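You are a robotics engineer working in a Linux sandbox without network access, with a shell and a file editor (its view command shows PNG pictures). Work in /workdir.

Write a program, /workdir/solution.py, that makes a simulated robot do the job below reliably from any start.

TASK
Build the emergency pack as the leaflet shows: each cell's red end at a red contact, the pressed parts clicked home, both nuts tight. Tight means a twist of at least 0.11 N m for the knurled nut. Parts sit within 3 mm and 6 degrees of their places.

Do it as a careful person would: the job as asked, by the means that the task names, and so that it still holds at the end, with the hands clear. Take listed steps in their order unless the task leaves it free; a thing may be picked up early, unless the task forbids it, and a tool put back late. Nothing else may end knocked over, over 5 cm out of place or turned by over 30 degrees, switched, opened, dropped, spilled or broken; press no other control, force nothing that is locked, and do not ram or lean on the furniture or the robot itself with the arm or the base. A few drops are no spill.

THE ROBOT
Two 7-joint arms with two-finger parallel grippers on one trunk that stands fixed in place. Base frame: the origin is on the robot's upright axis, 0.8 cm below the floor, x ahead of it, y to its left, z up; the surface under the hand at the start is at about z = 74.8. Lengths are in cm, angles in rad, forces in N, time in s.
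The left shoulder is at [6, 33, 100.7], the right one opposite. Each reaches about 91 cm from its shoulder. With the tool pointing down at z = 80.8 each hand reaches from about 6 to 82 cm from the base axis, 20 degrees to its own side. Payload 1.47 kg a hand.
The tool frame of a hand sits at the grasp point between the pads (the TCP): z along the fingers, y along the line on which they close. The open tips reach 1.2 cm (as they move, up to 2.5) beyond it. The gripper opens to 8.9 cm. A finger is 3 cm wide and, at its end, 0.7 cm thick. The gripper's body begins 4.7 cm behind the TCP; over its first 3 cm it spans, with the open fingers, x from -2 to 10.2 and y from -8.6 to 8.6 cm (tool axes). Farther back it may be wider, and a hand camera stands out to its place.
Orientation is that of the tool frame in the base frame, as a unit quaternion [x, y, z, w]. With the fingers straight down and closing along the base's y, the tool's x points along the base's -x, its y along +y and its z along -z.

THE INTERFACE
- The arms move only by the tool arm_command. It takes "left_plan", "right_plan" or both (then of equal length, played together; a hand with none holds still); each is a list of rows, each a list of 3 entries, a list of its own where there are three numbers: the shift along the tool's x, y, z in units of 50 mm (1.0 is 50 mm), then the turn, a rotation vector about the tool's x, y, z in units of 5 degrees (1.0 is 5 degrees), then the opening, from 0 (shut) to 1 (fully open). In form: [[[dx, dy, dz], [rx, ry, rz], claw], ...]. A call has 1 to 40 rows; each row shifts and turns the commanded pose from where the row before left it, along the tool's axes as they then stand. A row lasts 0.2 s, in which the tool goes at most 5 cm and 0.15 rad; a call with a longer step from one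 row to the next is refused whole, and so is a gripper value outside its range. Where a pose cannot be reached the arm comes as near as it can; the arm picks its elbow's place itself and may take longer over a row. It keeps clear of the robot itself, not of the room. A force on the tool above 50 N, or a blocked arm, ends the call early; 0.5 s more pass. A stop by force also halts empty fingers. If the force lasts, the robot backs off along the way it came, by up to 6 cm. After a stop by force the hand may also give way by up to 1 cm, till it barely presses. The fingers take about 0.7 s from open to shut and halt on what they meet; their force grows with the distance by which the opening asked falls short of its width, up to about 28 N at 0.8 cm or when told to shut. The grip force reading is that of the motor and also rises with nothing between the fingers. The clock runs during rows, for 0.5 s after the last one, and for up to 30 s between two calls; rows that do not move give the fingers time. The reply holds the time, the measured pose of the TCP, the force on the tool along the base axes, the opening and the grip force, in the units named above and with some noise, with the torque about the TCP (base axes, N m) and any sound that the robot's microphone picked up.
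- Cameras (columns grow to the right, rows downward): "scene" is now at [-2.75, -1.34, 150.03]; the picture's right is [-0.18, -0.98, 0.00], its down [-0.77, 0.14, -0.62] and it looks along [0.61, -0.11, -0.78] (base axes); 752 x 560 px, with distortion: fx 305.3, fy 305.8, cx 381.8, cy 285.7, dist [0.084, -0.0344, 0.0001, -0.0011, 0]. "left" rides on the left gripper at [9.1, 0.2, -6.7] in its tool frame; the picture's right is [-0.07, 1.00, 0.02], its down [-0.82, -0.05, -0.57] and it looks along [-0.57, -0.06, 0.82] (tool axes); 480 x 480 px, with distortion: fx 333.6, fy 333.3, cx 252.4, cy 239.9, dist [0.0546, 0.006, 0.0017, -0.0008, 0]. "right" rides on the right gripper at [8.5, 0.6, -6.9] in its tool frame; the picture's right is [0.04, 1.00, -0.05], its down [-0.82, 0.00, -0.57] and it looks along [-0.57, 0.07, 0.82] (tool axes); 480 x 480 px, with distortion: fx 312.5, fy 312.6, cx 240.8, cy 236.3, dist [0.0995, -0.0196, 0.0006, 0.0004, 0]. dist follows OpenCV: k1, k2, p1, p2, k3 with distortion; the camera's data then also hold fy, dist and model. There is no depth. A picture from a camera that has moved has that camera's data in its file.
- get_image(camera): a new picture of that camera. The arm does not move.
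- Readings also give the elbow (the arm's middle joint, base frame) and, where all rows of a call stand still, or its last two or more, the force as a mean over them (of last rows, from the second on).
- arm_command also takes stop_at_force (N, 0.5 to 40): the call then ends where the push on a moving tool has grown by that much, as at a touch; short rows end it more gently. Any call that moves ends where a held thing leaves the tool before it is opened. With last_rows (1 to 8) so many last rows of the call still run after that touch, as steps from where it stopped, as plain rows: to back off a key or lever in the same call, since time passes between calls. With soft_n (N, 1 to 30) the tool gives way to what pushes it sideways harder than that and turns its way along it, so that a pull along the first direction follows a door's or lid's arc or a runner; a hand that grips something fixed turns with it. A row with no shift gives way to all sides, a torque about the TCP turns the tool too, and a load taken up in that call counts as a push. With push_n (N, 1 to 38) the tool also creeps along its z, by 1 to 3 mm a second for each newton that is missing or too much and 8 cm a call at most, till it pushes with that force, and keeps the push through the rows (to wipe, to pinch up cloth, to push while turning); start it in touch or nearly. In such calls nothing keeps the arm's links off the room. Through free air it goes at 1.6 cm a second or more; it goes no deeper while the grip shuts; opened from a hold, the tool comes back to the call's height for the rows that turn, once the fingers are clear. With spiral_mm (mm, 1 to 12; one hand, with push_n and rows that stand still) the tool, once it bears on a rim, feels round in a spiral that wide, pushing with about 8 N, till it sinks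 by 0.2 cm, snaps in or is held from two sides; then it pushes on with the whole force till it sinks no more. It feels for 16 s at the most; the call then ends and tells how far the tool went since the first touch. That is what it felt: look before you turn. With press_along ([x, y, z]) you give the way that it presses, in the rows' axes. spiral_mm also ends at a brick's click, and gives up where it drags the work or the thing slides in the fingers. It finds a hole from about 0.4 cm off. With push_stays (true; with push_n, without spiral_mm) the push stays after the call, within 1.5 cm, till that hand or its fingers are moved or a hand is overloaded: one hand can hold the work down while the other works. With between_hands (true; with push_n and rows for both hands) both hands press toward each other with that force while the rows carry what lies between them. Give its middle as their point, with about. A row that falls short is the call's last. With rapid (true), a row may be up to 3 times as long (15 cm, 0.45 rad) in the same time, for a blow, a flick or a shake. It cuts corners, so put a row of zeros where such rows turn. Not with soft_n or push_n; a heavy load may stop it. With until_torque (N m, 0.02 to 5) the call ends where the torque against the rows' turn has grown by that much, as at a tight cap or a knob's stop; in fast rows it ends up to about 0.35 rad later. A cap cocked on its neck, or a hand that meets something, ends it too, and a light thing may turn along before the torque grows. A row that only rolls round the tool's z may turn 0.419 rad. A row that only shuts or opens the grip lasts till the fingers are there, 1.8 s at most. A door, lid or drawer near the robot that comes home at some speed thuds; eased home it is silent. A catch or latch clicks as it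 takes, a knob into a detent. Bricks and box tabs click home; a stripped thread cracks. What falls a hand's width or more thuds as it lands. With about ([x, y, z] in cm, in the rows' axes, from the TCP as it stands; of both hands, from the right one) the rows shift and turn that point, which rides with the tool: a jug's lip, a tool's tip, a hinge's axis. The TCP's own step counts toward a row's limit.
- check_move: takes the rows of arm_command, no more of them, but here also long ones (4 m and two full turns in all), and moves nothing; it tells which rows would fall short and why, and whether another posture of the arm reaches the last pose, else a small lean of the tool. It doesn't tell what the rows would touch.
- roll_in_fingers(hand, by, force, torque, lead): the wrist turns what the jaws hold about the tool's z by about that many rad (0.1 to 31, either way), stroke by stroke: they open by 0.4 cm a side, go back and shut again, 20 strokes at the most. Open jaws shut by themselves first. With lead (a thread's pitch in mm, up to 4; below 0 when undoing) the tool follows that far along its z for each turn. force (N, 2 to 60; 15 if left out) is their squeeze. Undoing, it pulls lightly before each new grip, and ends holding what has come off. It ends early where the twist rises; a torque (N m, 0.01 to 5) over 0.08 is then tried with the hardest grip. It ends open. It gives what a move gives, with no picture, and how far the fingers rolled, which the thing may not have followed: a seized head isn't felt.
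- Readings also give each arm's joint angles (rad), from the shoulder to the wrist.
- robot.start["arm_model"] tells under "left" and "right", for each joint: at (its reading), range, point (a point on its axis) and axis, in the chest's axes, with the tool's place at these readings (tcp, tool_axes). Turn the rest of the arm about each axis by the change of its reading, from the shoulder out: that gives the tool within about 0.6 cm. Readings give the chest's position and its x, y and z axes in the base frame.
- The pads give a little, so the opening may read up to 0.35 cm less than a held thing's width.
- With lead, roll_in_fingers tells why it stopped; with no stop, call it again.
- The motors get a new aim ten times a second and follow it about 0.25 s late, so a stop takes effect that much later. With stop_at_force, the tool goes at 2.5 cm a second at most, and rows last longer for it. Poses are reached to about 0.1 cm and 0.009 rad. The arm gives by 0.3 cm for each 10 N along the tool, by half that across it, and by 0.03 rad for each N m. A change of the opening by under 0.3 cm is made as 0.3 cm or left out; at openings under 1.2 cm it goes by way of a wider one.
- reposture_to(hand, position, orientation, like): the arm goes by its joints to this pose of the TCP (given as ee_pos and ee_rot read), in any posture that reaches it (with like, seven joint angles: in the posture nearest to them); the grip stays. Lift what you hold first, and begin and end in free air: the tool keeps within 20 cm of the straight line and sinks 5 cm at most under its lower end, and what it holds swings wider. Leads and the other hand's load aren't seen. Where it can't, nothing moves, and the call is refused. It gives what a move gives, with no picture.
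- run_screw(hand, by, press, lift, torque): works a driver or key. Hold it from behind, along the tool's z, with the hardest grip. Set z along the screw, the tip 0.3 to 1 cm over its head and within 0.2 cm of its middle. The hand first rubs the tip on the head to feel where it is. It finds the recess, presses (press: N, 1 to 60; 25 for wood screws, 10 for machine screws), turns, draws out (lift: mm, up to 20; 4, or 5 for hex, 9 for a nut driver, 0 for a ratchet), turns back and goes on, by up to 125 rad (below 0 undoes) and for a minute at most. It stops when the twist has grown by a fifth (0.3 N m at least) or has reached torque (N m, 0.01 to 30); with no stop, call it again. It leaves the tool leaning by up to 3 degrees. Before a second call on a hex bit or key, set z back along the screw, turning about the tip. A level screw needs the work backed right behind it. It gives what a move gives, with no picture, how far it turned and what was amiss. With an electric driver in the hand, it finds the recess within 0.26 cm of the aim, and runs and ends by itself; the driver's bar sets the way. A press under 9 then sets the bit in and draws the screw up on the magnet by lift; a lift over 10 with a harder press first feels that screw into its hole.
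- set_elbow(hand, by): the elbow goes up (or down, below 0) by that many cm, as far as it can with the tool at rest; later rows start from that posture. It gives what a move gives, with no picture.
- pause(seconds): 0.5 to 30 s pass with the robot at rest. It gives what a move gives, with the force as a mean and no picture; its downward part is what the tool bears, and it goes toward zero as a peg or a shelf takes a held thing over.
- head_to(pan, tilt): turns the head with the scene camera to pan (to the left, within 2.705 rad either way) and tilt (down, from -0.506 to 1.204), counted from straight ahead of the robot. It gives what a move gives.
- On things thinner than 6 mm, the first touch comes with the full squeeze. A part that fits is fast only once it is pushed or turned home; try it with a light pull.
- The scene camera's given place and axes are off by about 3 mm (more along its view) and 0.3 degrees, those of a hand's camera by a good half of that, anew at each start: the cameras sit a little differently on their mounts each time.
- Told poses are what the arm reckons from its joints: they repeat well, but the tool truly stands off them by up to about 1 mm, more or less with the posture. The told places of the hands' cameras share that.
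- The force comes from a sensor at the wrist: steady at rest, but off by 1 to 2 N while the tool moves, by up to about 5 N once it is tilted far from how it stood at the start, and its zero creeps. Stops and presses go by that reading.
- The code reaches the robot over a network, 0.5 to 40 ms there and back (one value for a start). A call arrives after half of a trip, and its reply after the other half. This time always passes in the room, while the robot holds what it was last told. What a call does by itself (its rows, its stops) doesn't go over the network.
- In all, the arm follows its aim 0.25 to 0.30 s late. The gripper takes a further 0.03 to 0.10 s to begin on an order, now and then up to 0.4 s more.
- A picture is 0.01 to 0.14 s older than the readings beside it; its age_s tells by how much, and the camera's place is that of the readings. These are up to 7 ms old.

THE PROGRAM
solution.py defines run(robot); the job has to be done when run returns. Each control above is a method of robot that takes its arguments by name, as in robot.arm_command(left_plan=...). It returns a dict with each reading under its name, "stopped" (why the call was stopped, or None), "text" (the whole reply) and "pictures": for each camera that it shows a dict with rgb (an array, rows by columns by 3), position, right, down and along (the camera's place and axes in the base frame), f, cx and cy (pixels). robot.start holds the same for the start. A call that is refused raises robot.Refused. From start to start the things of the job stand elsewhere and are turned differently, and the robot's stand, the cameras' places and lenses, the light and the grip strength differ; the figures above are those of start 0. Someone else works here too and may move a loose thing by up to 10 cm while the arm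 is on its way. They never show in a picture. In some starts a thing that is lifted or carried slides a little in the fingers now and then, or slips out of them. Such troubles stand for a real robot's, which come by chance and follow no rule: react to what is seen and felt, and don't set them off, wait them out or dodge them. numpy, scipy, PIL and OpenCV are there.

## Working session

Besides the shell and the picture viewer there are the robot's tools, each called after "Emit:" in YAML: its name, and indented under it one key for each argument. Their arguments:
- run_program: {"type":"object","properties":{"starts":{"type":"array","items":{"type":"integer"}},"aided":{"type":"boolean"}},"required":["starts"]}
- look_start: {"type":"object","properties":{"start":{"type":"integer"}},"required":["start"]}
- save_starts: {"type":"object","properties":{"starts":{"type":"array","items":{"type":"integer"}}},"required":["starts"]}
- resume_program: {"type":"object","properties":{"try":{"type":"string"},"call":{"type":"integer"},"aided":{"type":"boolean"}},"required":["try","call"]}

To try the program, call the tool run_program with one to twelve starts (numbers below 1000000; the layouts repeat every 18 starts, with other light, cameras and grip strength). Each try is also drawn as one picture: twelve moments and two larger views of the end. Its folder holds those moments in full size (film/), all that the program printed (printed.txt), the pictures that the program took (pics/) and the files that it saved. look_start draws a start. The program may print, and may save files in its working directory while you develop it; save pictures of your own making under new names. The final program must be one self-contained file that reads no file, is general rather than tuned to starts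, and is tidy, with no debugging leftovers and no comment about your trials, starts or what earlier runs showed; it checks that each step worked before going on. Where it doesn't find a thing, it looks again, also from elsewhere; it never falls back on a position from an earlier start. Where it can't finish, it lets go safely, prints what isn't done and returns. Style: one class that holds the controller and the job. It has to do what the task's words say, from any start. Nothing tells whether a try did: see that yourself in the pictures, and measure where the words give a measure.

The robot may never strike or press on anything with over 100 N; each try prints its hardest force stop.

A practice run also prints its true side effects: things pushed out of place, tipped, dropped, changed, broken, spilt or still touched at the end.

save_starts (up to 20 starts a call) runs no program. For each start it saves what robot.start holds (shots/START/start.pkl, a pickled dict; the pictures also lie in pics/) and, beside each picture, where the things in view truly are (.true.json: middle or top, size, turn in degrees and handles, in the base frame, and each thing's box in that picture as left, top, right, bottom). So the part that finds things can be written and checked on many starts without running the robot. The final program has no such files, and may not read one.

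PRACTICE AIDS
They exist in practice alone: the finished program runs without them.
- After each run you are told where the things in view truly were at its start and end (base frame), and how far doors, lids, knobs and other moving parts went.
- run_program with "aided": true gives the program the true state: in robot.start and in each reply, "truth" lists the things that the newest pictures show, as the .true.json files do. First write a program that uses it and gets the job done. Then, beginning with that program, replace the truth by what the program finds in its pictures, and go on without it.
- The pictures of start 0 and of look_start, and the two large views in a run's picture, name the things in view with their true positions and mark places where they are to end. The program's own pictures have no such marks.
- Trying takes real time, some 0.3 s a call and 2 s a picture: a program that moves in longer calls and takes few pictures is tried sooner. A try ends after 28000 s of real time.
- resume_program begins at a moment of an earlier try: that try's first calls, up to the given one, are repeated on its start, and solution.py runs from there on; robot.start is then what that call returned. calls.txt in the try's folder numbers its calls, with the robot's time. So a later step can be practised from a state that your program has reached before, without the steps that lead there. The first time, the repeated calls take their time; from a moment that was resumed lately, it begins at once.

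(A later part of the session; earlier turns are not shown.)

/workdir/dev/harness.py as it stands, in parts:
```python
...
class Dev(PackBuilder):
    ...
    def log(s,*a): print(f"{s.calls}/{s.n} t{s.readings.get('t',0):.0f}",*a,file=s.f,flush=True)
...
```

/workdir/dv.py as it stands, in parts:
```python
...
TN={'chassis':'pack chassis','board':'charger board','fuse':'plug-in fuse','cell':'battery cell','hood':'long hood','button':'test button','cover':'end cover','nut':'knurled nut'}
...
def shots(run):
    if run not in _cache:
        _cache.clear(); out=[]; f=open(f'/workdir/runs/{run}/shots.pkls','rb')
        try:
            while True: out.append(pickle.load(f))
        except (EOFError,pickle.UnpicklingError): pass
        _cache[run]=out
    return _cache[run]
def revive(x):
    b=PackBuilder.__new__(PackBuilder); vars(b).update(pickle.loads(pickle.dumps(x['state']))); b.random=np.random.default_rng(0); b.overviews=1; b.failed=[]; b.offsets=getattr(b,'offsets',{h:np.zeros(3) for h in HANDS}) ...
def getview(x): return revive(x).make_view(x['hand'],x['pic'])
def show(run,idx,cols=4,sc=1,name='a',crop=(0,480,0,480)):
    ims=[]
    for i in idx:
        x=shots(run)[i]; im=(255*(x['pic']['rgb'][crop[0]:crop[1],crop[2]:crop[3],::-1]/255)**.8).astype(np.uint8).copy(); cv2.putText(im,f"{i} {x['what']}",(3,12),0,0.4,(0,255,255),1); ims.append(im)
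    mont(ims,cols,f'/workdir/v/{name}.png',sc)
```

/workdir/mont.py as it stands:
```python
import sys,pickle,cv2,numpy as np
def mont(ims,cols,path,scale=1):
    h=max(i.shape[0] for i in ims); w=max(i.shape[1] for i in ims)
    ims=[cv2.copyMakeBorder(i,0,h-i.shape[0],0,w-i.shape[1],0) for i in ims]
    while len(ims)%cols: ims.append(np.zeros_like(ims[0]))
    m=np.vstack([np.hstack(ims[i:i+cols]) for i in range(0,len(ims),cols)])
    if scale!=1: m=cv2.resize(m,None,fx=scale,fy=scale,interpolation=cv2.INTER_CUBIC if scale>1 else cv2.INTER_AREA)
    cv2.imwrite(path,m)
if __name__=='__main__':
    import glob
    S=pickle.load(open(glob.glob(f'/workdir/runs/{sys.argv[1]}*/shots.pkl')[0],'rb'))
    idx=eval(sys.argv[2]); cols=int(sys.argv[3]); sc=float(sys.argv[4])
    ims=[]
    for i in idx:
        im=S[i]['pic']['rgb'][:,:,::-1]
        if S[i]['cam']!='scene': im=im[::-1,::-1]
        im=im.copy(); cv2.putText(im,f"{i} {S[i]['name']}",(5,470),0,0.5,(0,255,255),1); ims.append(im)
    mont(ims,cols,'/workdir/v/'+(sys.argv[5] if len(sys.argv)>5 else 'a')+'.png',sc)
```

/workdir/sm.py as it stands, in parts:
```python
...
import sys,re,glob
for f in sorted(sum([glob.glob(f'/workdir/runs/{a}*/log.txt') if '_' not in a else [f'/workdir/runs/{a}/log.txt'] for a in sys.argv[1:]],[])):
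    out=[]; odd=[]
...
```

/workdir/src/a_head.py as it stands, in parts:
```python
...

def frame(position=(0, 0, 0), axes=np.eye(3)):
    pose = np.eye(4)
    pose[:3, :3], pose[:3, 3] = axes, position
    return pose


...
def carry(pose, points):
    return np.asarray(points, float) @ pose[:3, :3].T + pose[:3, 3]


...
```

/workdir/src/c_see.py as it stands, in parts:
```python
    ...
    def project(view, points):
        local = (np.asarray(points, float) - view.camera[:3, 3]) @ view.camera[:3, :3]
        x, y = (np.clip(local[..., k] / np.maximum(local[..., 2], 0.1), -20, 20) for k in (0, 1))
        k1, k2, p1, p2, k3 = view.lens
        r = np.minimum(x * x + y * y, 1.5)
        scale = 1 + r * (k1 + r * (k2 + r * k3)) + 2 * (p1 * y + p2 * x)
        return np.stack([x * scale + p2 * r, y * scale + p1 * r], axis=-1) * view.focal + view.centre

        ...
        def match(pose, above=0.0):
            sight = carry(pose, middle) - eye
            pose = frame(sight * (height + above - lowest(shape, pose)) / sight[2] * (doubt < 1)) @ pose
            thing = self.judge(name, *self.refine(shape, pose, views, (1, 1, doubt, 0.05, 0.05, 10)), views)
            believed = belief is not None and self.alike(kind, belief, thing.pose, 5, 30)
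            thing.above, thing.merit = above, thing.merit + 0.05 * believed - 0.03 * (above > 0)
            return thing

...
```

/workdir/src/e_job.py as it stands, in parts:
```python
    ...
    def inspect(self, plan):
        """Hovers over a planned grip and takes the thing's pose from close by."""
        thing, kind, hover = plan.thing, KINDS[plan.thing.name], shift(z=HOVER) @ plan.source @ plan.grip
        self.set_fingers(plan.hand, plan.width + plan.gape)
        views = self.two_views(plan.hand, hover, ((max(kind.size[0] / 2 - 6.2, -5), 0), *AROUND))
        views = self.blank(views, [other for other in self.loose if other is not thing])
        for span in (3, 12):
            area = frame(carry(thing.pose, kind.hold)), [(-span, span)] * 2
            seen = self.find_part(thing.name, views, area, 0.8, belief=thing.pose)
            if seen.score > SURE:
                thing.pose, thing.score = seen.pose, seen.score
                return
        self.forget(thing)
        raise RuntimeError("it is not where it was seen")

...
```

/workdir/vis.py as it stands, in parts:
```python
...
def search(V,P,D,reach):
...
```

View /workdir/v/a.png

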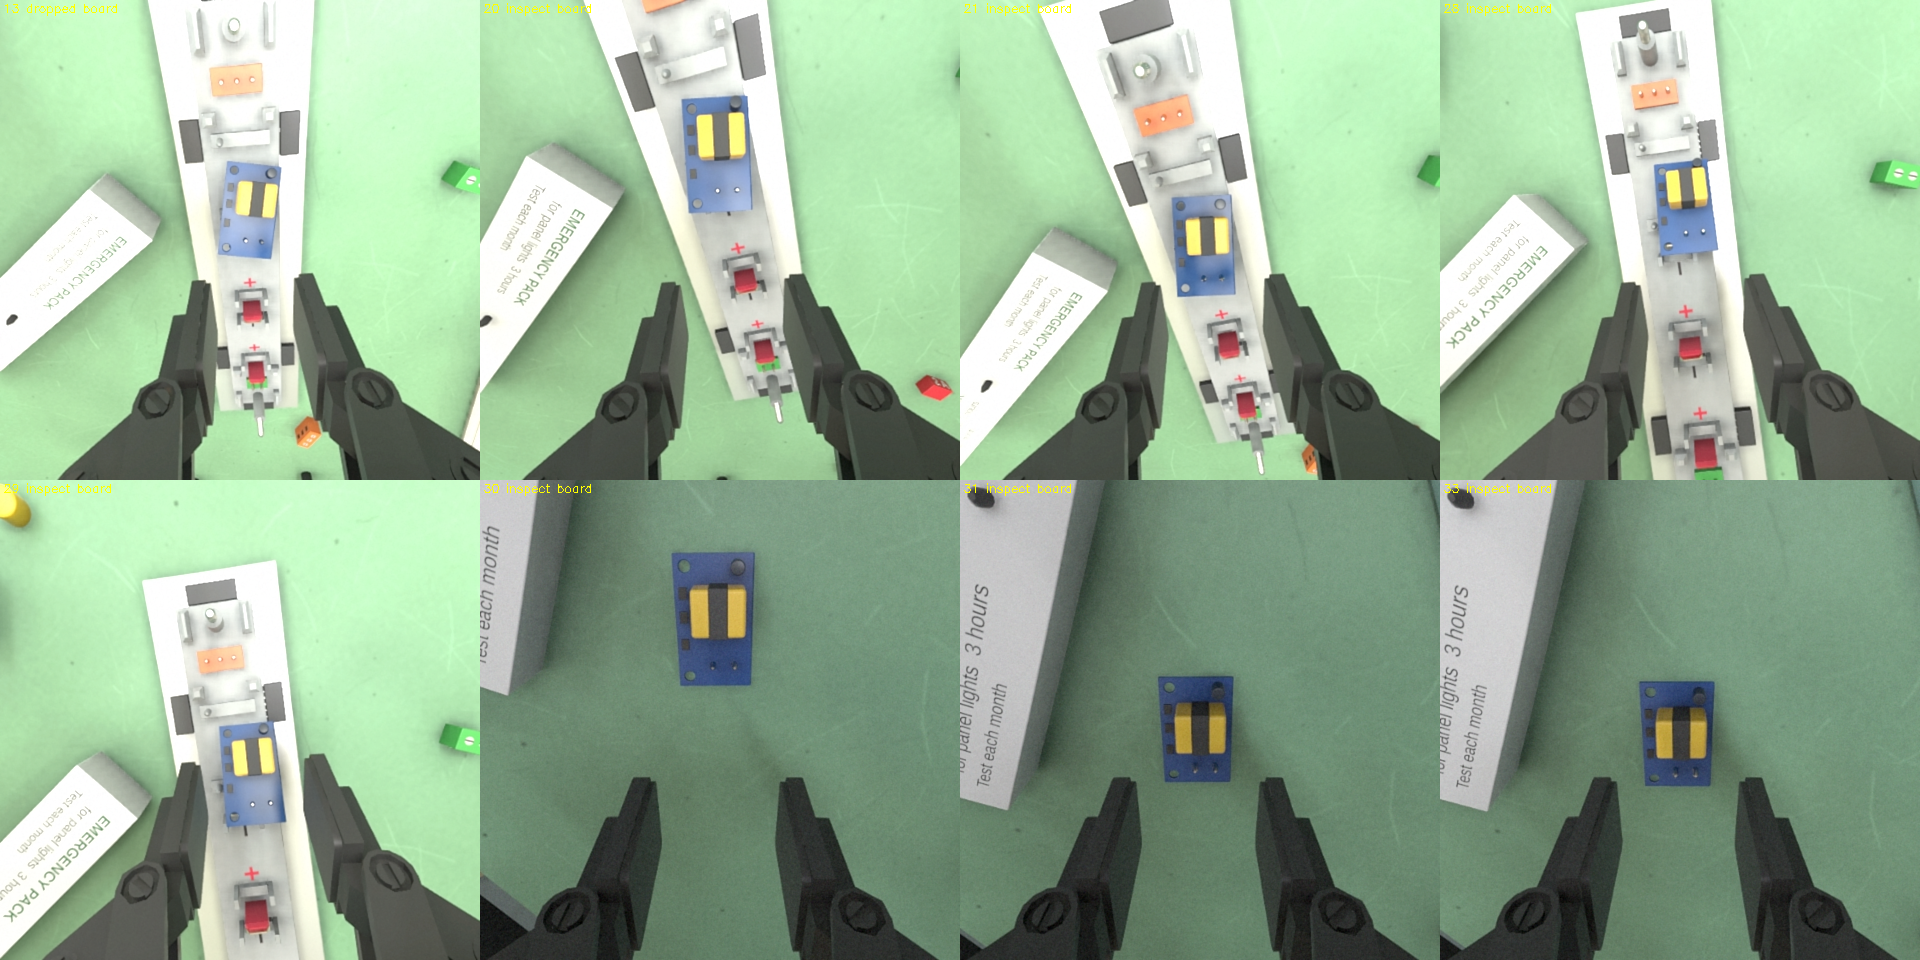

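```bash
cd /workdir && f(){ sed -n "/$2/,\$p" runs/$1/log.txt | grep -v 'elbow\|OFF\|TROUBLE' | sed 's/  */ /g; s/array//g; s/ g [0-9.]* off.*//' | cut -c1-170 | head -$3; echo; }; f 021_start6 'DROP hood' 16; f 021_start4 'DROP cover.*16.61' 9; f 021_start16 'DROP cover' 9;  f 021_start16 'DROP lamp' 9; f 021_start0 'DROP hood' 6; f 021_start14 'DROP fuse' 7
```

```text
757/137 t1138 DROP hood [(([ 1.74, -8.81, 1.14]), 162)]
784/143 t1173 parts hood0.92[54. 2.] cover0.96[ 49. -10.] cover0.90[75. -4.] butto0.96[ 48. -27.] nut0.89[ 71. -18.] nut0.83[ 73. -24.]
790/145 t1190 inspect hood left (55.19,-0.94,75.69 yaw 97.3 tilt 0.0) d 3.5 sc [0.74] err [ 0.69 -3.54 1.49] tyaw -83.0 ttilt 162
795/147 t1196 inspect hood left (54.75,2.57,75.72 yaw 97.2 tilt 0.3) d 3.5 sc [0.82] err [ 0.25 -0.02 1.47] tyaw -83.0 ttilt 162
800/149 t1201 inspect hood left (54.89,5.05,76.03 yaw 97.2 tilt 10.2) d 2.5 sc [0.79] err [0.13 2.42 1.36] tyaw -83.0 ttilt 162
805/151 t1206 inspect hood left (54.92,1.44,75.70 yaw 97.2 tilt 0.1) d 3.6 sc [0.88] err [ 0.42 -1.16 1.47] tyaw -83.0 ttilt 162
812/153 t1213 inspect hood left (55.11,3.30,75.99 yaw 97.2 tilt 10.0) d 1.9 sc [0.83] err [0.35 0.67 1.33] tyaw -83.0 ttilt 162
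817/155 t1218 inspect hood left (55.13,-0.24,75.68 yaw 97.3 tilt 0.0) d 3.5 sc [0.79] err [ 0.63 -2.84 1.48] tyaw -83.0 ttilt 162
822/157 t1224 inspect hood left (54.75,2.64,75.70 yaw 97.3 tilt 0.1) d 2.9 sc [0.81] err [0.25 0.04 1.48] tyaw -83.0 ttilt 162
827/159 t1229 inspect hood left (55.23,3.23,75.57 yaw 97.2 tilt 16.3) d 0.8 sc [0.78] err [0.31 0.59 0.64] tyaw -83.0 ttilt 162
831/159 t1237 take left move [0. 0. 0.] roll 0 to (47.39,0.95,74.87 yaw -120.0 tilt 0.0) gape 1.8 w 6.05/4.60
837/161 t1243 inspect hood left (55.41,0.04,75.69 yaw 97.3 tilt 0.1) d 3.2 sc [0.8] err [ 0.51 -2.56 1.48] tyaw -83.0 ttilt 162
842/163 t1249 inspect hood left (54.78,2.60,76.02 yaw 97.3 tilt 6.7) d 2.7 sc [0.77] err [0.05 0.02 1.52] tyaw -83.0 ttilt 162
847/165 t1254 inspect hood left (55.23,5.28,76.06 yaw 97.4 tilt 11.0) d 2.7 sc [0.8] err [0.05 2.64 1.38] tyaw -83.0 ttilt 162
852/167 t1259 inspect hood left (55.23,1.91,75.67 yaw 97.3 tilt 0.0) d 3.4 sc [0.8] err [ 0.33 -0.69 1.46] tyaw -83.0 ttilt 162
857/169 t1264 inspect hood left (55.46,3.38,76.01 yaw 97.3 tilt 10.1) d 1.5 sc [0.85] err [0.3 0.74 1.4 ] tyaw -83.0 ttilt 162

953/150 t1522 DROP cover [(([16.61, -0.92, 2.01]), 27), (([-13.99, 0.02, 1.61]), 0)]
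976/156 t1548 parts cover0.91[ 60. -18.] nut0.90[ 48. -18.] nut0.86[ 65. -27.]
986/158 t1569 inspect cover right (59.82,-17.80,75.16 yaw -64.0 tilt 26.9) d 0.3 sc [0.98] err [-0. -0.03 0.05] tyaw -64.0 ttilt 27
990/158 t1580 take right move [0. 0. 0.] roll 0 to (44.70,-1.71,73.60 yaw -30.0 tilt 0.0) gape 1.8 w 5.96/4.60
996/160 t1586 inspect cover right (59.80,-17.80,75.18 yaw -64.2 tilt 26.0) d 0.0 sc [0.94] err [-0.02 -0.02 0.11] tyaw -64.0 ttilt 27
1000/160 t1597 take right move [0. 0. 0.] roll 0 to (47.70,1.30,73.60 yaw -30.0 tilt 0.0) gape 1.8 w 5.92/4.60
1009/162 t1609 inspect cover right (59.80,-17.85,75.13 yaw -63.2 tilt 25.0) d 0.1 sc [0.92] err [-0.02 -0.05 0.1 ] tyaw -63.0 ttilt 27
1013/162 t1620 take right move [180. 0. 0.] roll 0 to (44.70,1.29,73.60 yaw -30.0 tilt 0.0) gape 1.8 w 5.96/4.60
1019/164 t1627 inspect cover right (59.83,-17.83,75.18 yaw -63.4 tilt 26.2) d 0.1 sc [0.94] err [-0. -0.06 0.09] tyaw -63.0 ttilt 27

966/182 t1499 DROP cover [(([-13.9 , -0.02, 1.49]), 0), (([15.86, -1.74, 2.09]), 23)]
989/188 t1525 parts cover0.77[60. -6.] nut0.90[77. 6.] nut0.78[47. -1.]
999/190 t1550 inspect cover right (59.71,-6.23,75.52 yaw -92.8 tilt 22.9) d 0.1 sc [0.96] err [0.01 0.15 0.33] tyaw -93.0 ttilt 23
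1003/190 t1560 take right move [0. 0. 0.] roll 0 to (38.45,1.25,73.72 yaw -90.0 tilt 0.0) gape 1.8 w 5.88/4.60
1009/192 t1567 inspect cover right (59.75,-6.25,75.49 yaw -93.4 tilt 22.6) d 0.1 sc [0.97] err [0.04 0.14 0.3 ] tyaw -93.0 ttilt 23
1013/192 t1578 take right move [0. 0. 0.] roll 0 to (43.90,7.75,73.72 yaw -60.0 tilt 0.0) gape 1.8 w 5.88/4.60
1022/194 t1590 inspect cover right (59.84,-6.17,75.75 yaw -91.3 tilt 31.0) d 0.3 sc [0.82] err [0.12 0.06 0.24] tyaw -92.0 ttilt 24
1025/194 t1599 take right move [180. 0. 0.] roll 0 to (43.90,7.75,73.72 yaw -60.0 tilt 0.0) gape 1.8 w 4.84/4.60
1030/194 t1609 touch 0.37 above aim [ 0.1 -0.4 0.3]

508/90 t828 DROP lamp terminal [(([ 21.25, -14.75, -0.1 ]), 90)]
532/96 t856 parts hood0.64[37. 32.] cover0.80[ 68. -20.] cover0.76[ 46. -17.] butto0.89[69. 28.] lamp 0.79[ 47. -13.] nut0.92[47. -1.] nut0.91[77. 6.]
542/98 t882 inspect lamp terminal right (46.74,-13.93,74.35 yaw 68.8 tilt 90.0) d 1.5 sc [0.72] err [0.01 0.06 0.21] tyaw 69.0 ttilt 90
550/100 t895 inspect lamp terminal right (47.27,-12.50,74.35 yaw -111.1 tilt 90.0) d 1.5 sc [0.99] err [0.01 0.11 0.21] tyaw 69.0 ttilt 90
558/102 t906 inspect lamp terminal right (46.74,-13.92,74.35 yaw 69.6 tilt 90.0) d 1.5 sc [0.76] err [-0. 0.06 0.21] tyaw 69.0 ttilt 90
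566/104 t917 inspect lamp terminal right (47.25,-12.51,74.35 yaw -111.2 tilt 90.0) d 1.5 sc [0.96] err [-0.02 0.11 0.21] tyaw 69.0 ttilt 90
574/106 t928 inspect lamp terminal right (46.77,-13.92,74.35 yaw 69.3 tilt 90.0) d 1.5 sc [0.76] err [0.03 0.07 0.21] tyaw 69.0 ttilt 90
582/108 t941 inspect lamp terminal right (47.26,-12.53,74.35 yaw -111.0 tilt 90.0) d 1.5 sc [0.97] err [-0.01 0.09 0.21] tyaw 69.0 ttilt 90
590/110 t952 inspect lamp terminal right (46.74,-13.91,74.35 yaw 68.6 tilt 90.0) d 1.5 sc [0.75] err [0.01 0.07 0.21] tyaw 69.0 ttilt 90

552/94 t858 DROP hood [(([ 0.63, -0.04, 2.74]), 2)]
578/100 t890 parts cover0.90[50. 28.] cover0.79[ 37. -40.] butto0.94[ 58. -45.] nut0.84[ 49. -14.] nut0.87[ 75. -37.]
602/106 t927 parts cover0.88[50. 28.] cover0.79[ 37. -40.] butto0.94[ 58. -45.] nut0.83[ 49. -14.] nut0.81[ 75. -37.]
626/112 t967 parts hood0.59[97. 13.] cover0.88[50. 28.] cover0.96[ 37. -40.] butto0.95[ 58. -45.] nut0.84[ 49. -14.] nut0.84[ 75. -37.]
650/118 t1006 parts hood0.51[95. 14.] cover0.93[50. 28.] cover0.89[ 37. -40.] butto0.95[ 58. -45.] nut0.90[ 75. -37.] nut0.83[ 49. -14.]
675/124 t1047 parts cover0.87[50. 28.] cover0.80[ 37. -40.] butto0.96[ 58. -45.] nut0.88[ 75. -37.] nut0.81[ 49. -14.]

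217/42 t364 DROP fuse [(([-8.2 , 0.87, 3.4 ]), 90)]
242/48 t393 parts hood0.87[72. 14.] cover0.78[ 74. -23.] cover0.89[ 55. -17.] cell0.79[73. 39.] cell0.76[68. 31.] mains0.90[47. 19.] fuse0.42[59. 1.] butto0.96[50. 48.] l
266/54 t452 parts hood0.82[72. 14.] cover0.78[ 74. -23.] cover0.82[ 55. -16.] cell0.95[73. 39.] cell0.79[68. 31.] mains0.88[47. 19.] fuse0.60[58. 20.] butto0.96[50. 48.] 
272/56 t475 inspect fuse left (58.12,19.74,78.51 yaw 95.3 tilt 100.7) d 0.0 sc [-0.49] err [-0.38 0.78 -0.52] tyaw 98.0 ttilt 90
297/62 t507 parts hood0.81[72. 14.] cover0.63[ 73. -25.] cover0.80[ 55. -16.] cell0.90[73. 39.] cell0.78[68. 31.] mains0.88[47. 19.] fuse0.41[58. 3.] butto0.96[50. 48.] l
321/68 t565 parts hood0.87[72. 14.] cover0.77[ 74. -23.] cover0.90[ 55. -17.] cell0.79[73. 39.] cell0.77[68. 31.] mains0.86[47. 19.] butto0.97[50. 48.] lamp 0.76[ 81. -14
345/74 t607 parts hood0.79[72. 14.] cover0.78[ 55. -16.] cover0.79[ 74. -23.] cell0.86[73. 39.] cell0.77[68. 31.] mains0.87[47. 19.] butto0.97[50. 48.] lamp 0.80[ 81. -14
```

```bash
cd /workdir && cat > t15.py <<'E'
# where did naturally slipped things land (chassis frame)
from dv import *
import re
runs=sorted(r.split('/')[-1] for a in sys.argv[1:] for r in glob.glob(f'/workdir/runs/{a}*')); takes=0; hit=0
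for run in runs:
    L=open(f'/workdir/runs/{run}/log.txt').read().split('\n'); takes+=sum(' take ' in l for l in L); seen=set()
    for l in L:
        m=re.match(r'\d+/(\d+) t\d+ TROUBLE (.*?) (it slipped|stopped.*left the tool)',l)
        if m and int(m[1]) not in seen:
            n=int(m[1]); seen.add(n); S=shots(run); C=inv(S[n-1]['state']['chassis']); name=TN.get(m[2],m[2])
            k=max(i for i in range(n) if S[i]['what']=='take'); h=S[k]['hand']; src=carry(C,S[k]['state']['arms'][h].aim[:3,3])
            before=[t['centre'] for x in S[:k+1] for t in x['truth'] if t['name']==name]
            after=[t for x in S[n:n+7] for t in x['truth'] if t['name']==name and min(norm(np.subtract(t['centre'],c)) for c in before)>.3]
            print(run,m[2],'looks since',n-k-1,'from',src[:2].round(),'to',after and (carry(C,after[-1]['centre']).round(1),after[-1]['tilt']))
    hit+=bool(seen)
print(len(runs),'runs',hit,'with slips',takes,'takes')
E
python3 t15.py 016 017 020 021 | sed 's/array//; s/  */ /g'
```

```text
017_start36 board looks since 0 from [20. -9.] to (([-7.2, 0. , 1.6]), 0)
017_start36 mains terminal looks since 0 from [-24. -7.] to (([ -9. , -13.1, 0.1]), 0)
017_start41 fuse looks since 0 from [ -3. -15.] to (([ -3.5, -13.4, 0.1]), 0)
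017_start41 cell looks since 5 from [-28. -11.] to (([ 6.8, -0.2, 5.5]), 125)
017_start42 cover looks since 0 from [ 3. -19.] to (([ 3.4, -19.2, 0.6]), 0)
017_start44 fuse looks since 0 from [ -3. -19.] to (([-5.6, 0.4, 5.5]), 1)Traceback (most recent call last):
  File "/workdir/t15.py", line 11, in <module>
    k=max(i for i in range(n) if S[i]['what']=='take'); h=S[k]['hand']; src=carry(C,S[k]['state']['arms'][h].aim[:3,3])
ValueError: max() iterable argument is empty
```

```bash
cd /workdir && cat > t15.py <<'E'
# where did naturally slipped things land (chassis frame)
from dv import *
import re
runs=sorted(r.split('/')[-1] for a in sys.argv[1:] for r in glob.glob(f'/workdir/runs/{a}*')); takes=0; hit=0
for run in runs:
    L=open(f'/workdir/runs/{run}/log.txt').read().split('\n'); takes+=sum(' take ' in l for l in L); seen=set()
    for l in L:
        if ' take ' in l: kind=l.split()[4]
        m=re.match(r'\d+/(\d+) t\d+ TROUBLE (.*?) (it slipped|stopped.*left the tool)',l)
        if m and int(m[1]) not in seen:
            n=int(m[1]); seen.add(n); S=shots(run); C=inv(S[n-1]['state']['chassis']); name=TN.get(m[2],m[2])
            k=max(i for i in range(n) if S[i]['what'].startswith('inspect')); h=S[k]['hand']; src=carry(C,S[k]['state']['arms'][h].aim[:3,3])
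            before=[t['centre'] for x in S[:k+1] for t in x['truth'] if t['name']==name]
            after=[t for x in S[n:n+7] for t in x['truth'] if t['name']==name and min(norm(np.subtract(t['centre'],c)) for c in before)>.2]
            print(run,m[2],kind,'from',src[:2].round(),'to',after and (carry(C,after[0]['centre']).round(1),after[0]['tilt']))
    hit+=bool(seen)
print(len(runs),'runs',hit,'with slips',takes,'takes')
E
python3 t15.py 016 017 020 021 | sed 's/array//; s/  */ /g'
```

```text
017_start36 board mount from [ 20. -10.] to (([21.3, -9.6, 0.2]), 0)
017_start36 mains terminal mount from [-24. -7.] to (([-13.1, 5.6, 0.1]), 0)
017_start41 fuse mount from [ -3. -16.] to (([ -3.5, -13.5, 0.1]), 0)
017_start41 cell move from [-27. -1.] to (([-27.6, 0.6, 0.2]), 82)
017_start42 cover mount from [ 3. -19.] to (([ 2.4, -24.5, 0.6]), 180)
017_start44 fuse mount from [ -3. -19.] to (([ -1.6, -15.2, 0. ]), 0)
020_start21 board move from [-19. 18.] to (([-5.8, 10.4, 0.2]), 0)
020_start21 cell move from [-27. 23.] to (([-23.5, 22.9, 0.3]), 97)
020_start21 cover mount from [ 20. -12.] to (([18.9, -9. , 1.6]), 90)
020_start23 button mount from [ 6. -19.] to (([-25.9, -35.5, 61.7]), 32)
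020_start34 cell mount from [-44. 11.] to (([-43.4, 10.8, 0.3]), 3)
020_start39 cell mount from [-22. 1.] to (([-22.4, 1.7, 0.3]), 4)
020_start39 mains terminal mount from [ 9. -25.] to (([ 8.6, -25.3, 0.1]), 0)
020_start39 nut mount from [27. 5.] to (([19.5, 0.5, 0.5]), 90)
020_start40 cover mount from [-23. 6.] to (([-19.1, 6.7, 1.6]), 90)
020_start41 fuse mount from [ -3. -16.] to (([ -4.7, -11.5, 0. ]), 180)
020_start41 fuse move from [ -5. -12.] to (([-13.1, -33.1, 0.2]), 90)
020_start41 cell mount from [ -3. -16.] to (([ 0.9, -12.5, 0.1]), 57)
021_start10 board move from [28. 5.] to (([ 4.4, -13.1, 0.3]), 0)
021_start15 fuse mount from [ 12. -13.] to (([ 12.4, -14. , -0.1]), 90)
021_start15 mains terminal mount from [ 12. -13.] to (([ 9.3, -11.3, 0.1]), 0)
021_start15 button mount from [-7. 16.] to (([-23.8, -26.5, 60.9]), 68)
021_start4 fuse mount from [ 3. -19.] to (([ 0.1, -21.4, 0.1]), 0)
021_start4 fuse mount from [ 0. -21.] to (([-4.2, -6.8, 0.1]), 0)
021_start4 hood mount from [ 6. -22.] to (([ 4.4, -19.8, 1.2]), 0)
021_start4 cover move from [-20. 9.] to (([-16.4, 9. , 1.6]), 90)
021_start6 cell mount from [-45. 15.] to (([-44.8, 15. , 0.2]), 29)
021_start6 mains terminal move from [-34. 24.] to (([-10.4, -8.3, 0.1]), 180)
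021_start8 board mount from [-15. -13.] to (([-13.1, -7.9, 0.2]), 0)
021_start8 fuse mount from [ -3. -19.] to (([ -3. , -21.4, -0.1]), 90)
021_start8 cover mount from [39. 2.] to (([30. , 5.5, 0.6]), 0)
021_start8 nut move from [-23. -8.] to []
40 runs 15 with slips 812 takes
```

```bash
cd /workdir && grep -A12 'inspect button' runs/021_start15/log.txt | grep -v elbow | sed 's/  */ /g' | cut -c1-200 | head -12; grep -B3 -A6 'TROUBLE nut it slipped' runs/021_start8/log.txt | grep -v elbow | sed 's/  */ /g' | cut -c1-200; grep -B4 -A6 'TROUBLE button' runs/017_start41/log.txt | grep -v 'elbow\|parts' | sed 's/  */ /g' | cut -c1-160 | tail -22
```

```text
552/92 t821 inspect button left (72.90,18.82,73.71 yaw 2.2 tilt 0.0) d 0.2 sc [0.98] err [-0. 0.02 0.01] tyaw -165.0 ttilt 0
555/92 t829 take left mount gape 1.8 w 1.60/1.60 g 27.9 off [-0.03 0. 0.07] [ 1.12 -0.02 1.03 2.35]
556/93 t829 held button first [-0.02 0. -0.02] [-0. -1.6 -0. ] sup 0.90 err [-0.02 0.03 0.01] tyaw -165.0 ttilt 0
560/93 t834 | stopped in row 3 (left hand): the held thing left the tool; the commanded pose is now the measured one [ 0.3 -0.3 0.1] w 0.0 z 85.35
560/93 t834 TROUBLE button it slipped out of the fingers
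576/95 t857 | heard: thud, thud [ 0. -0.2 0. ] w 8.87 z 107.89
586/99 t867 parts cover0.93[74. 54.] cover0.85[ 54. -14.] butto0.89[55. 33.] nut0.84[47. 10.] nut0.76[67. -8.]
592/101 t882 inspect button left (54.47,33.27,74.49 yaw -34.3 tilt 90.0) d 0.1 sc [0.97] err [0.05 0.14 0.31] tyaw -124.0 ttilt 90
595/101 t889 take left move [ 90. -10. 0.] roll 90 to (44.09,-0.89,73.94 yaw 60.0 tilt 18.0) gape 1.8 w 1.57/1.56 g 28.1 off [-0.04 0. -0.03] [ 1.96 -0.13 0.83 -0.46]
604/101 t906 touch 0.65 above aim [-0.1 -0.3 0.6]
614/103 t920 inspect button left (44.22,-0.82,73.71 yaw -168.4 tilt 0.0) d 0.1 sc [0.93] err [ 0.12 -0.02 0.01] tyaw -54.0 ttilt 0
617/103 t927 take left mount gape 1.8 w 1.60/1.60 g 28.1 off [ 0.02 0. -0. ] [ 2.08 -0.01 0.61 -0.64]
942/161 t1459 inspect nut left (57.40,20.27,75.68 yaw 23.2 tilt 180.0) d 0.0 sc [0.8] err [ 0. -0.03 0.01] tyaw -30.0 ttilt 180
945/161 t1466 take left move [292.5 -10. 0. ] roll 90 to (44.81,0.11,75.25 yaw -37.3 tilt 108.0) gape 1.8 w 2.28/2.95 g 27.4 off [-0.07 -0. -0.03] [2.17 0.24 0.4 2.38]
946/161 t1468 | stopped in row 5 (left hand): the held thing left the tool; the commanded pose is now the measured one [ 0.9 -0.7 0.7] w 0.0 z 81.34
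946/161 t1468 TROUBLE nut it slipped out of the fingers
972/167 t1502 parts nut0.93[58. 23.] nut0.86[ 70. -29.]
979/169 t1518 inspect nut left (58.24,22.64,75.68 yaw 124.7 tilt 180.0) d 0.0 sc [0.72] no truth
982/169 t1525 take left move [240. -10. 0.] roll 90 to (45.72,-1.10,75.24 yaw 160.1 tilt 108.0) gape 1.8 w 2.24/3.09 g 27.9 off [-0.04 -0. -0.01] [ 2.18 -0.15 0.36 -2.72]
994/169 t1544 touch 0.79 above aim [ 1.4 -1.4 1.4]
1006/171 t1564 inspect nut right (45.86,-0.24,74.64 yaw -121.1 tilt 90.0) d 0.8 sc [0.77] err [-0.21 -0.09 0.51] tyaw -31.0 ttilt 90
1009/171 t1571 take right move [ 90. -10. 0.] roll 90 to (45.03,1.17,73.70 yaw -30.0 tilt 18.0) gape 1.8 w 2.28/2.26 g 27.8 off [-0.03 0. 0.07] [2.29 0.18 0.33 2.62]
673/112 t1047 inspect button left (29.90,6.79,74.91 yaw 55.8 tilt 90.0) d 0.2 sc [0.95] err [0.04 0.08 0.43] tyaw -34.0 ttilt 90
676/112 t1054 take left move (np.float64(90.0), -10, 0) roll 90 to (46.50,0.11,74.37 yaw -30.0 tilt 18.0) gape 1.8 w 1.56/1.60 g 28.1 off [0.03 0. 0.03] [2.69 0
679/112 t1056 OFF left (-7.34,-5.89,-8.77 yaw -45.0 tilt 31.4) [ 0.7 -0.23 0. 2.66 0.27 0.71 1.47]
679/112 t1056 TROUBLE button a move was refused: it found no way there; nothing moved
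682/112 t1064 touch 0.82 above aim [ 0. -0.4 0.2]
689/114 t1072 inspect button left (29.85,6.89,74.91 yaw 54.9 tilt 90.0) d 0.1 sc [0.92] err [-0.01 0.08 0.43] tyaw -35.0 ttilt 90
692/114 t1079 take left move (np.float64(90.0), -10, 0) roll 90 to (46.23,-2.88,74.37 yaw -30.0 tilt 18.0) gape 1.8 w 1.59/1.60 g 27.9 off [0.09 0. 0.01] [2.69 
695/114 t1082 OFF left (-6.69,-7.58,-8.91 yaw -44.4 tilt 31.1) [ 0.66 -0.23 0.04 2.66 0.28 0.72 1.45]
695/114 t1082 TROUBLE button a move was refused: it found no way there; nothing moved
698/114 t1089 touch 0.74 above aim [-0.2 -0.4 0. ]
705/116 t1097 inspect button left (29.85,6.97,74.91 yaw 54.2 tilt 90.0) d 0.1 sc [0.97] err [-0. 0.06 0.43] tyaw -38.0 ttilt 87
706/116 t1099 OFF left (0.21,-0.04,-0.02 yaw -0.1 tilt 0.1) [ 0.65 -0.1 0.06 2.68 0.33 0.57 1.37]
707/116 t1102 OFF left (0.19,-0.01,-0.09 yaw -0.1 tilt 0.1) [0.66 0.04 0.07 2.68 0.41 0.43 1.3 ]
708/116 t1104 OFF left (0.19,-0.01,-0.09 yaw -0.1 tilt 0.1) [0.66 0.04 0.07 2.68 0.41 0.43 1.3 ]
708/116 t1104 take left move (np.float64(90.0), -10, 0) roll 90 to (46.50,0.11,74.37 yaw -30.0 tilt 18.0) gape 1.8 w 1.56/1.60 g 27.5 off [ 0.19 0. -0.09] [2.68
709/116 t1106 OFF left (0.20,-0.02,-0.04 yaw -0.1 tilt 0.1) [ 0.64 -0.13 0.06 2.67 0.32 0.61 1.39]
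710/116 t1107 OFF left (0.23,-0.03,-0.08 yaw -0.1 tilt 0.1) [ 0.63 -0.23 0.07 2.66 0.28 0.72 1.42]
711/116 t1107 OFF left (-7.33,-5.94,-8.84 yaw -44.3 tilt 31.4) [ 0.63 -0.23 0.07 2.66 0.28 0.72 1.42]
711/116 t1107 TROUBLE button a move was refused: it found no way there; nothing moved
712/116 t1108 | stopped in row 4 (left hand): the held thing left the tool; the commanded pose is now the measured one [-0.8 -0.5 -0.4] w 0.0 z 82.05
713/116 t1109 | heard: thud [-0.2 -0.7 -0.4] w 0.0 z 85.11
716/116 t1115 end 7 real 1161
```

```bash
cd /workdir && cat > x.py <<'E'
import re,glob
for f in sorted(glob.glob('runs/021*/log.txt')):
    L=[l for l in open(f) if re.search(' (inspect|take|TROUBLE|parts) ',l)]; run=[]
    for l in L+['']:
        if ' inspect ' in l: run.append(l)
        else:
            if (len(run)>3 and 'hood' not in run[0] and 'lamp' not in run[0]) or 'not where' in l:
                print(f.split('/')[1]); print(''.join(re.sub(' +',' ',re.sub(r't\d+ +inspect','',x))[:125].rstrip()+'\n' for x in run[-5:]),end='')
            run=[]
from dv import *
show('021_start16',[96,97,98,99],4,1)
E
python3 x.py
```

```text
021_start11
500/82 cell left (51.26,3.06,74.63 yaw -92.4 tilt 0.0) d 0.0 sc [-0.61] err [0.17 0.04 0.23] tyaw -90.0 ttilt 67
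021_start11
533/90 cell left (51.19,3.04,74.63 yaw -87.9 tilt 0.0) d 0.0 sc [-0.58] err [0.09 0.01 0.23] tyaw -90.0 ttilt 67
021_start13
220/44 fuse left (66.48,2.34,76.68 yaw -97.6 tilt 180.0) d 0.9 sc [0.89] err [-0.12 -0.06 0.51] tyaw 82.0 ttilt 158
228/46 fuse left (67.07,2.28,75.57 yaw -97.9 tilt 65.4) d 1.3 sc [0.85] err [-0.19 -0.03 -0.04] tyaw 82.0 ttilt 158
235/48 hood left (72.76,9.30,74.70 yaw 73.4 tilt 0.1) d 0.5 sc [0.96] err [-0.04 0. -0.01] tyaw 73.0 ttilt 0
246/50 fuse right (66.68,2.41,76.43 yaw -97.0 tilt 180.0) d 1.0 sc [0.77] err [0.08 0.01 0.26] tyaw 82.0 ttilt 158
257/52 hood left (72.76,9.29,74.71 yaw 73.4 tilt 0.1) d 0.0 sc [0.96] err [-0.04 -0. -0.01] tyaw 73.0 ttilt 0
021_start13
373/66 cell left (75.78,32.53,74.96 yaw -83.5 tilt 0.0) d 0.3 sc [0.83] err [-0.02 0.1 -0.24] tyaw -84.0 ttilt 0
380/68 cell left (75.82,32.45,75.21 yaw -83.3 tilt 0.0) d 0.3 sc [0.86] err [0.01 0.02 0.01] tyaw -84.0 ttilt 0
387/70 cell left (75.78,32.56,74.96 yaw -83.5 tilt 0.0) d 0.3 sc [0.81] err [-0.03 0.13 -0.24] tyaw -84.0 ttilt 0
394/72 cell left (75.84,32.44,75.21 yaw -83.4 tilt 0.0) d 0.3 sc [0.87] err [0.03 0.01 0.01] tyaw -84.0 ttilt 0
401/74 cell left (75.82,32.46,75.21 yaw -83.5 tilt 0.0) d 0.0 sc [0.82] err [0.01 0.03 0.01] tyaw -84.0 ttilt 0
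021_start13
446/84 cell left (60.80,24.64,74.71 yaw 116.5 tilt 0.0) d 0.0 sc [-0.42] err [-2.47 -4.93 0.21] tyaw 108.0 ttilt 16
021_start14
95/22 board left (63.32,17.47,75.21 yaw -118.3 tilt 0.0) d 0.0 sc [-0.47] err [-2.68 1.17 0.61] tyaw -134.0 ttilt 0
021_start14
272/56 fuse left (58.12,19.74,78.51 yaw 95.3 tilt 100.7) d 0.0 sc [-0.49] err [-0.38 0.78 -0.52] tyaw 98.0 ttilt 90
021_start14
418/92 fuse left (59.07,19.24,78.86 yaw 97.6 tilt 59.3) d 0.8 sc [0.58] err [0.5 0.22 0.3 ] tyaw 98.0 ttilt 90
425/94 fuse left (59.07,19.24,78.86 yaw 97.6 tilt 59.3) d 0.0 sc [-0.49] err [0.5 0.22 0.3 ] tyaw 98.0 ttilt 90
021_start14
456/102 fuse left (58.51,19.19,79.61 yaw 91.4 tilt 105.6) d 0.0 sc [-0.56] err [0. 0.22 0.49] tyaw 98.0 ttilt 90
021_start15
937/159 nut left (78.51,23.09,75.88 yaw -19.1 tilt 180.0) d 0.0 sc [-0.5] err [0.41 0.29 0.51] tyaw 151.0 ttilt 68
021_start15
971/167 nut left (78.53,23.06,75.87 yaw 40.1 tilt 180.0) d 0.0 sc [-0.48] err [0.43 0.26 0.5 ] tyaw 151.0 ttilt 68
021_start15
1008/175 nut right (60.35,-6.93,74.83 yaw 89.8 tilt 90.0) d 0.0 sc [-0.49] err [ 3.56 -32.24 -3.5 ] tyaw -122.0 ttilt 0
021_start15
1042/183 nut right (56.21,-5.46,74.83 yaw -161.1 tilt 90.0) d 0.0 sc [-0.56] err [ -1.69 -32.37 -3.5 ] tyaw -122.0 ttilt 0
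021_start15
1097/197 nut left (78.66,24.01,75.57 yaw 126.9 tilt 138.6) d 0.0 sc [-0.49] err [0.41 0.31 0. ] tyaw 151.0 ttilt 68
021_start16
261/50 cell left (60.18,10.37,75.27 yaw -47.0 tilt 22.2) d 1.6 sc [0.65] err [-0.17 -0.11 0.31] tyaw -50.0 ttilt 51
269/52 cell left (60.34,10.22,75.21 yaw -56.3 tilt 0.0) d 0.2 sc [0.72] err [0.1 0.08 0.91] tyaw -50.0 ttilt 51
277/54 cell left (60.34,10.22,75.21 yaw -56.3 tilt 0.0) d 0.0 sc [-0.47] err [0.1 0.08 0.91] tyaw -50.0 ttilt 51
021_start2
180/36 fuse left (67.62,7.26,75.19 yaw 91.6 tilt 46.0) d 1.1 sc [0.69] err [-0.01 -0.04 0.27] tyaw 93.0 ttilt 0
188/38 fuse left (67.16,7.25,74.27 yaw 92.9 tilt 0.0) d 1.0 sc [0.92] err [ 0.06 -0.05 0.07] tyaw 93.0 ttilt 0
196/40 fuse left (67.62,7.24,75.21 yaw 92.6 tilt 47.9) d 1.0 sc [0.71] err [-0.03 -0.07 0.26] tyaw 93.0 ttilt 0
204/42 fuse left (67.18,7.23,74.27 yaw 92.3 tilt 0.0) d 1.0 sc [0.87] err [ 0.08 -0.07 0.07] tyaw 93.0 ttilt 0
212/44 fuse left (67.57,7.26,75.01 yaw 92.2 tilt 44.0) d 0.8 sc [0.7] err [-0.05 -0.05 0.11] tyaw 93.0 ttilt 0
021_start6
269/51 cell right (64.38,-0.93,76.81 yaw -97.0 tilt 28.3) d 0.6 sc [0.58] err [-0.04 -0.12 -0.05] tyaw -97.0 ttilt 76
280/53 cell left (64.38,-0.93,76.81 yaw -97.0 tilt 28.3) d 0.0 sc [-0.58] err [-0.04 -0.12 -0.05] tyaw -97.0 ttilt 76
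021_start6
313/61 cell left (64.00,-1.11,76.37 yaw -94.8 tilt 0.0) d 0.0 sc [-0.53] err [-0.09 -0.03 0.67] tyaw -97.0 ttilt 76
021_start6
569/107 mains terminal left (57.42,19.73,76.15 yaw 117.0 tilt 102.4) d 0.2 sc [0.91] err [-0. -0.03 0.19] tyaw 3.0 ttilt 95
577/109 mains terminal left (57.44,19.59,75.76 yaw 113.5 tilt 90.0) d 0.4 sc [0.66] err [ 0.05 -0.14 0.32] tyaw 3.0 ttilt 95
584/111 mains terminal left (57.26,19.66,75.51 yaw 117.9 tilt 90.0) d 0.3 sc [0.72] err [-0.18 -0.1 0.07] tyaw 3.0 ttilt 95
591/113 mains terminal left (56.79,20.99,75.81 yaw -62.0 tilt 84.5) d 1.5 sc [0.94] err [ 0.03 -0.05 0.14] tyaw 3.0 ttilt 95
599/115 mains terminal left (56.65,20.99,76.01 yaw -60.4 tilt 90.0) d 0.2 sc [0.8] err [-0.09 -0.05 0.57] tyaw 3.0 ttilt 95
```

View /workdir/v/a.png

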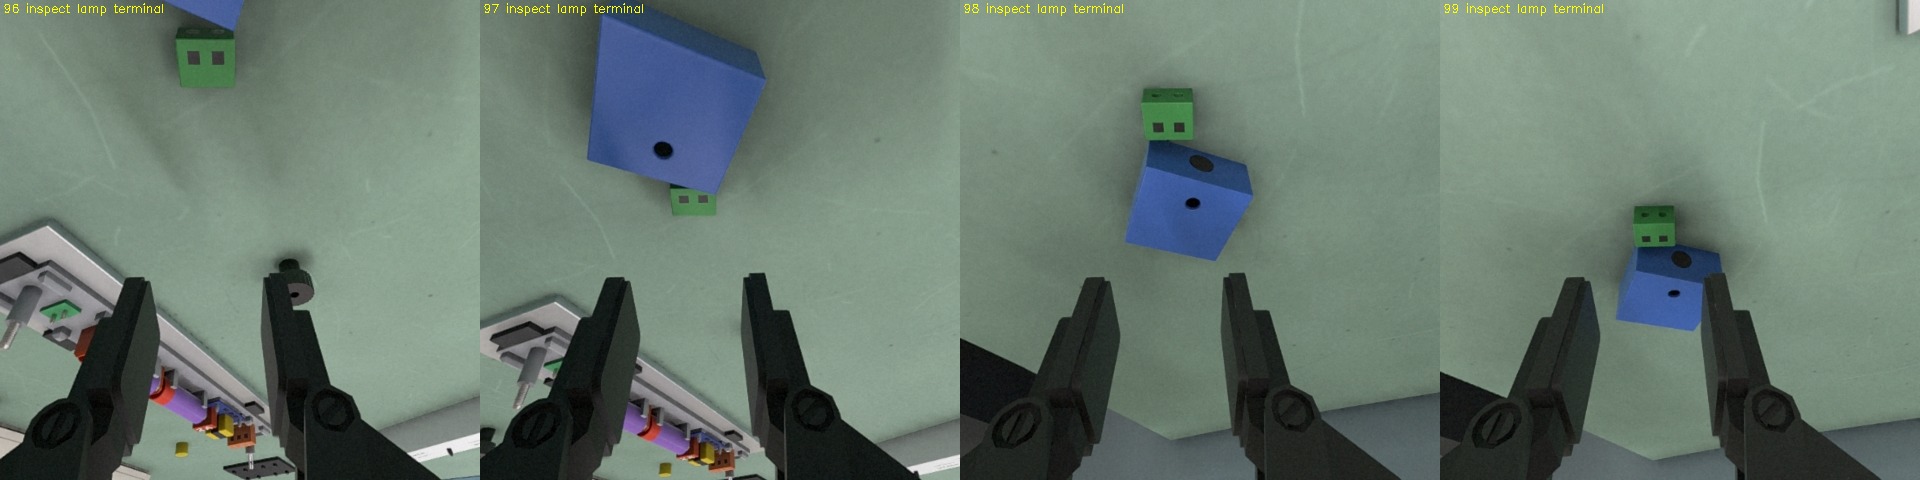

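```bash
cd /workdir && cat > x.py <<'E'
from t4 import *
ims=[]
def crop(x,P,txt,w=70):
    b=revive(x); V=getview(x); u=b.project(V,P); im=cv2.getRectSubPix(np.ascontiguousarray(x['pic']['rgb'][:,:,::-1]),(w,w),tuple(map(float,u)))
    im=cv2.resize((255*(im/255)**.7).astype(np.uint8),(210,210),interpolation=cv2.INTER_CUBIC); cv2.putText(im,txt,(3,12),0,.4,(0,255,255),1); ims.append(im)
got={}
for run in ('020_start19','020_start20','020_start21','020_start23','020_start25','020_start34'):
    for x in shots(run):
        if 'inspect' in x['what'] and 'term' in x['what']:
            for t in x['truth']:
                if t['name']==x['what'][8:]:
                    d=np.array(x['pic']['position'])-t['centre']; a=np.radians(t['yaw']); c=d@(np.cos(a),np.sin(a),0)/norm(d); key=(t['name'],c>0)
                    if abs(c)>got.get(key,(0,))[0]: got[key]=(abs(c),x,t['centre'])
for k,(c,x,P) in sorted(got.items()): crop(x,P,f'{k[0][:4]} {"+x" if k[1] else "-x"}')
for run,i,name,w in (('021_start11',80,'cell',170),('021_start11',81,'cell',170),('021_start15',157,'nut',90),('021_start15',158,'nut',90),('021_start6',105,'main',90),('021_start6',111,'main',90),('021_start6',143,'hood',400),('021_start6',144,'hood',400)):
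    x=shots(run)[i]; t=min([t for t in x['truth'] if name in t['name']],key=lambda t:norm(np.subtract(t['centre'],x['pic']['position']))); print(run,i,t['centre'],t['yaw'],t['tilt']); crop(x,t['centre'],f'{i}',w)
mont(ims,6,'v/a.png',1)
E
OMP_NUM_THREADS=1 python3 x.py
```

```text
021_start11 80 [51.1, 3.1, 75.5] -90.0 67
021_start11 81 [51.1, 3.1, 75.5] -90.0 67
021_start15 157 [56.8, 26.4, 78.3] -122.0 0
021_start15 158 [56.8, 26.4, 78.3] -122.0 0
021_start6 105 [57.1, 20.4, 75.8] 3.0 95
021_start6 111 [57.1, 20.4, 75.8] 3.0 95
021_start6 143 [54.5, 2.6, 76.6] -83.0 162
021_start6 144 [54.5, 2.6, 76.6] -83.0 162
```

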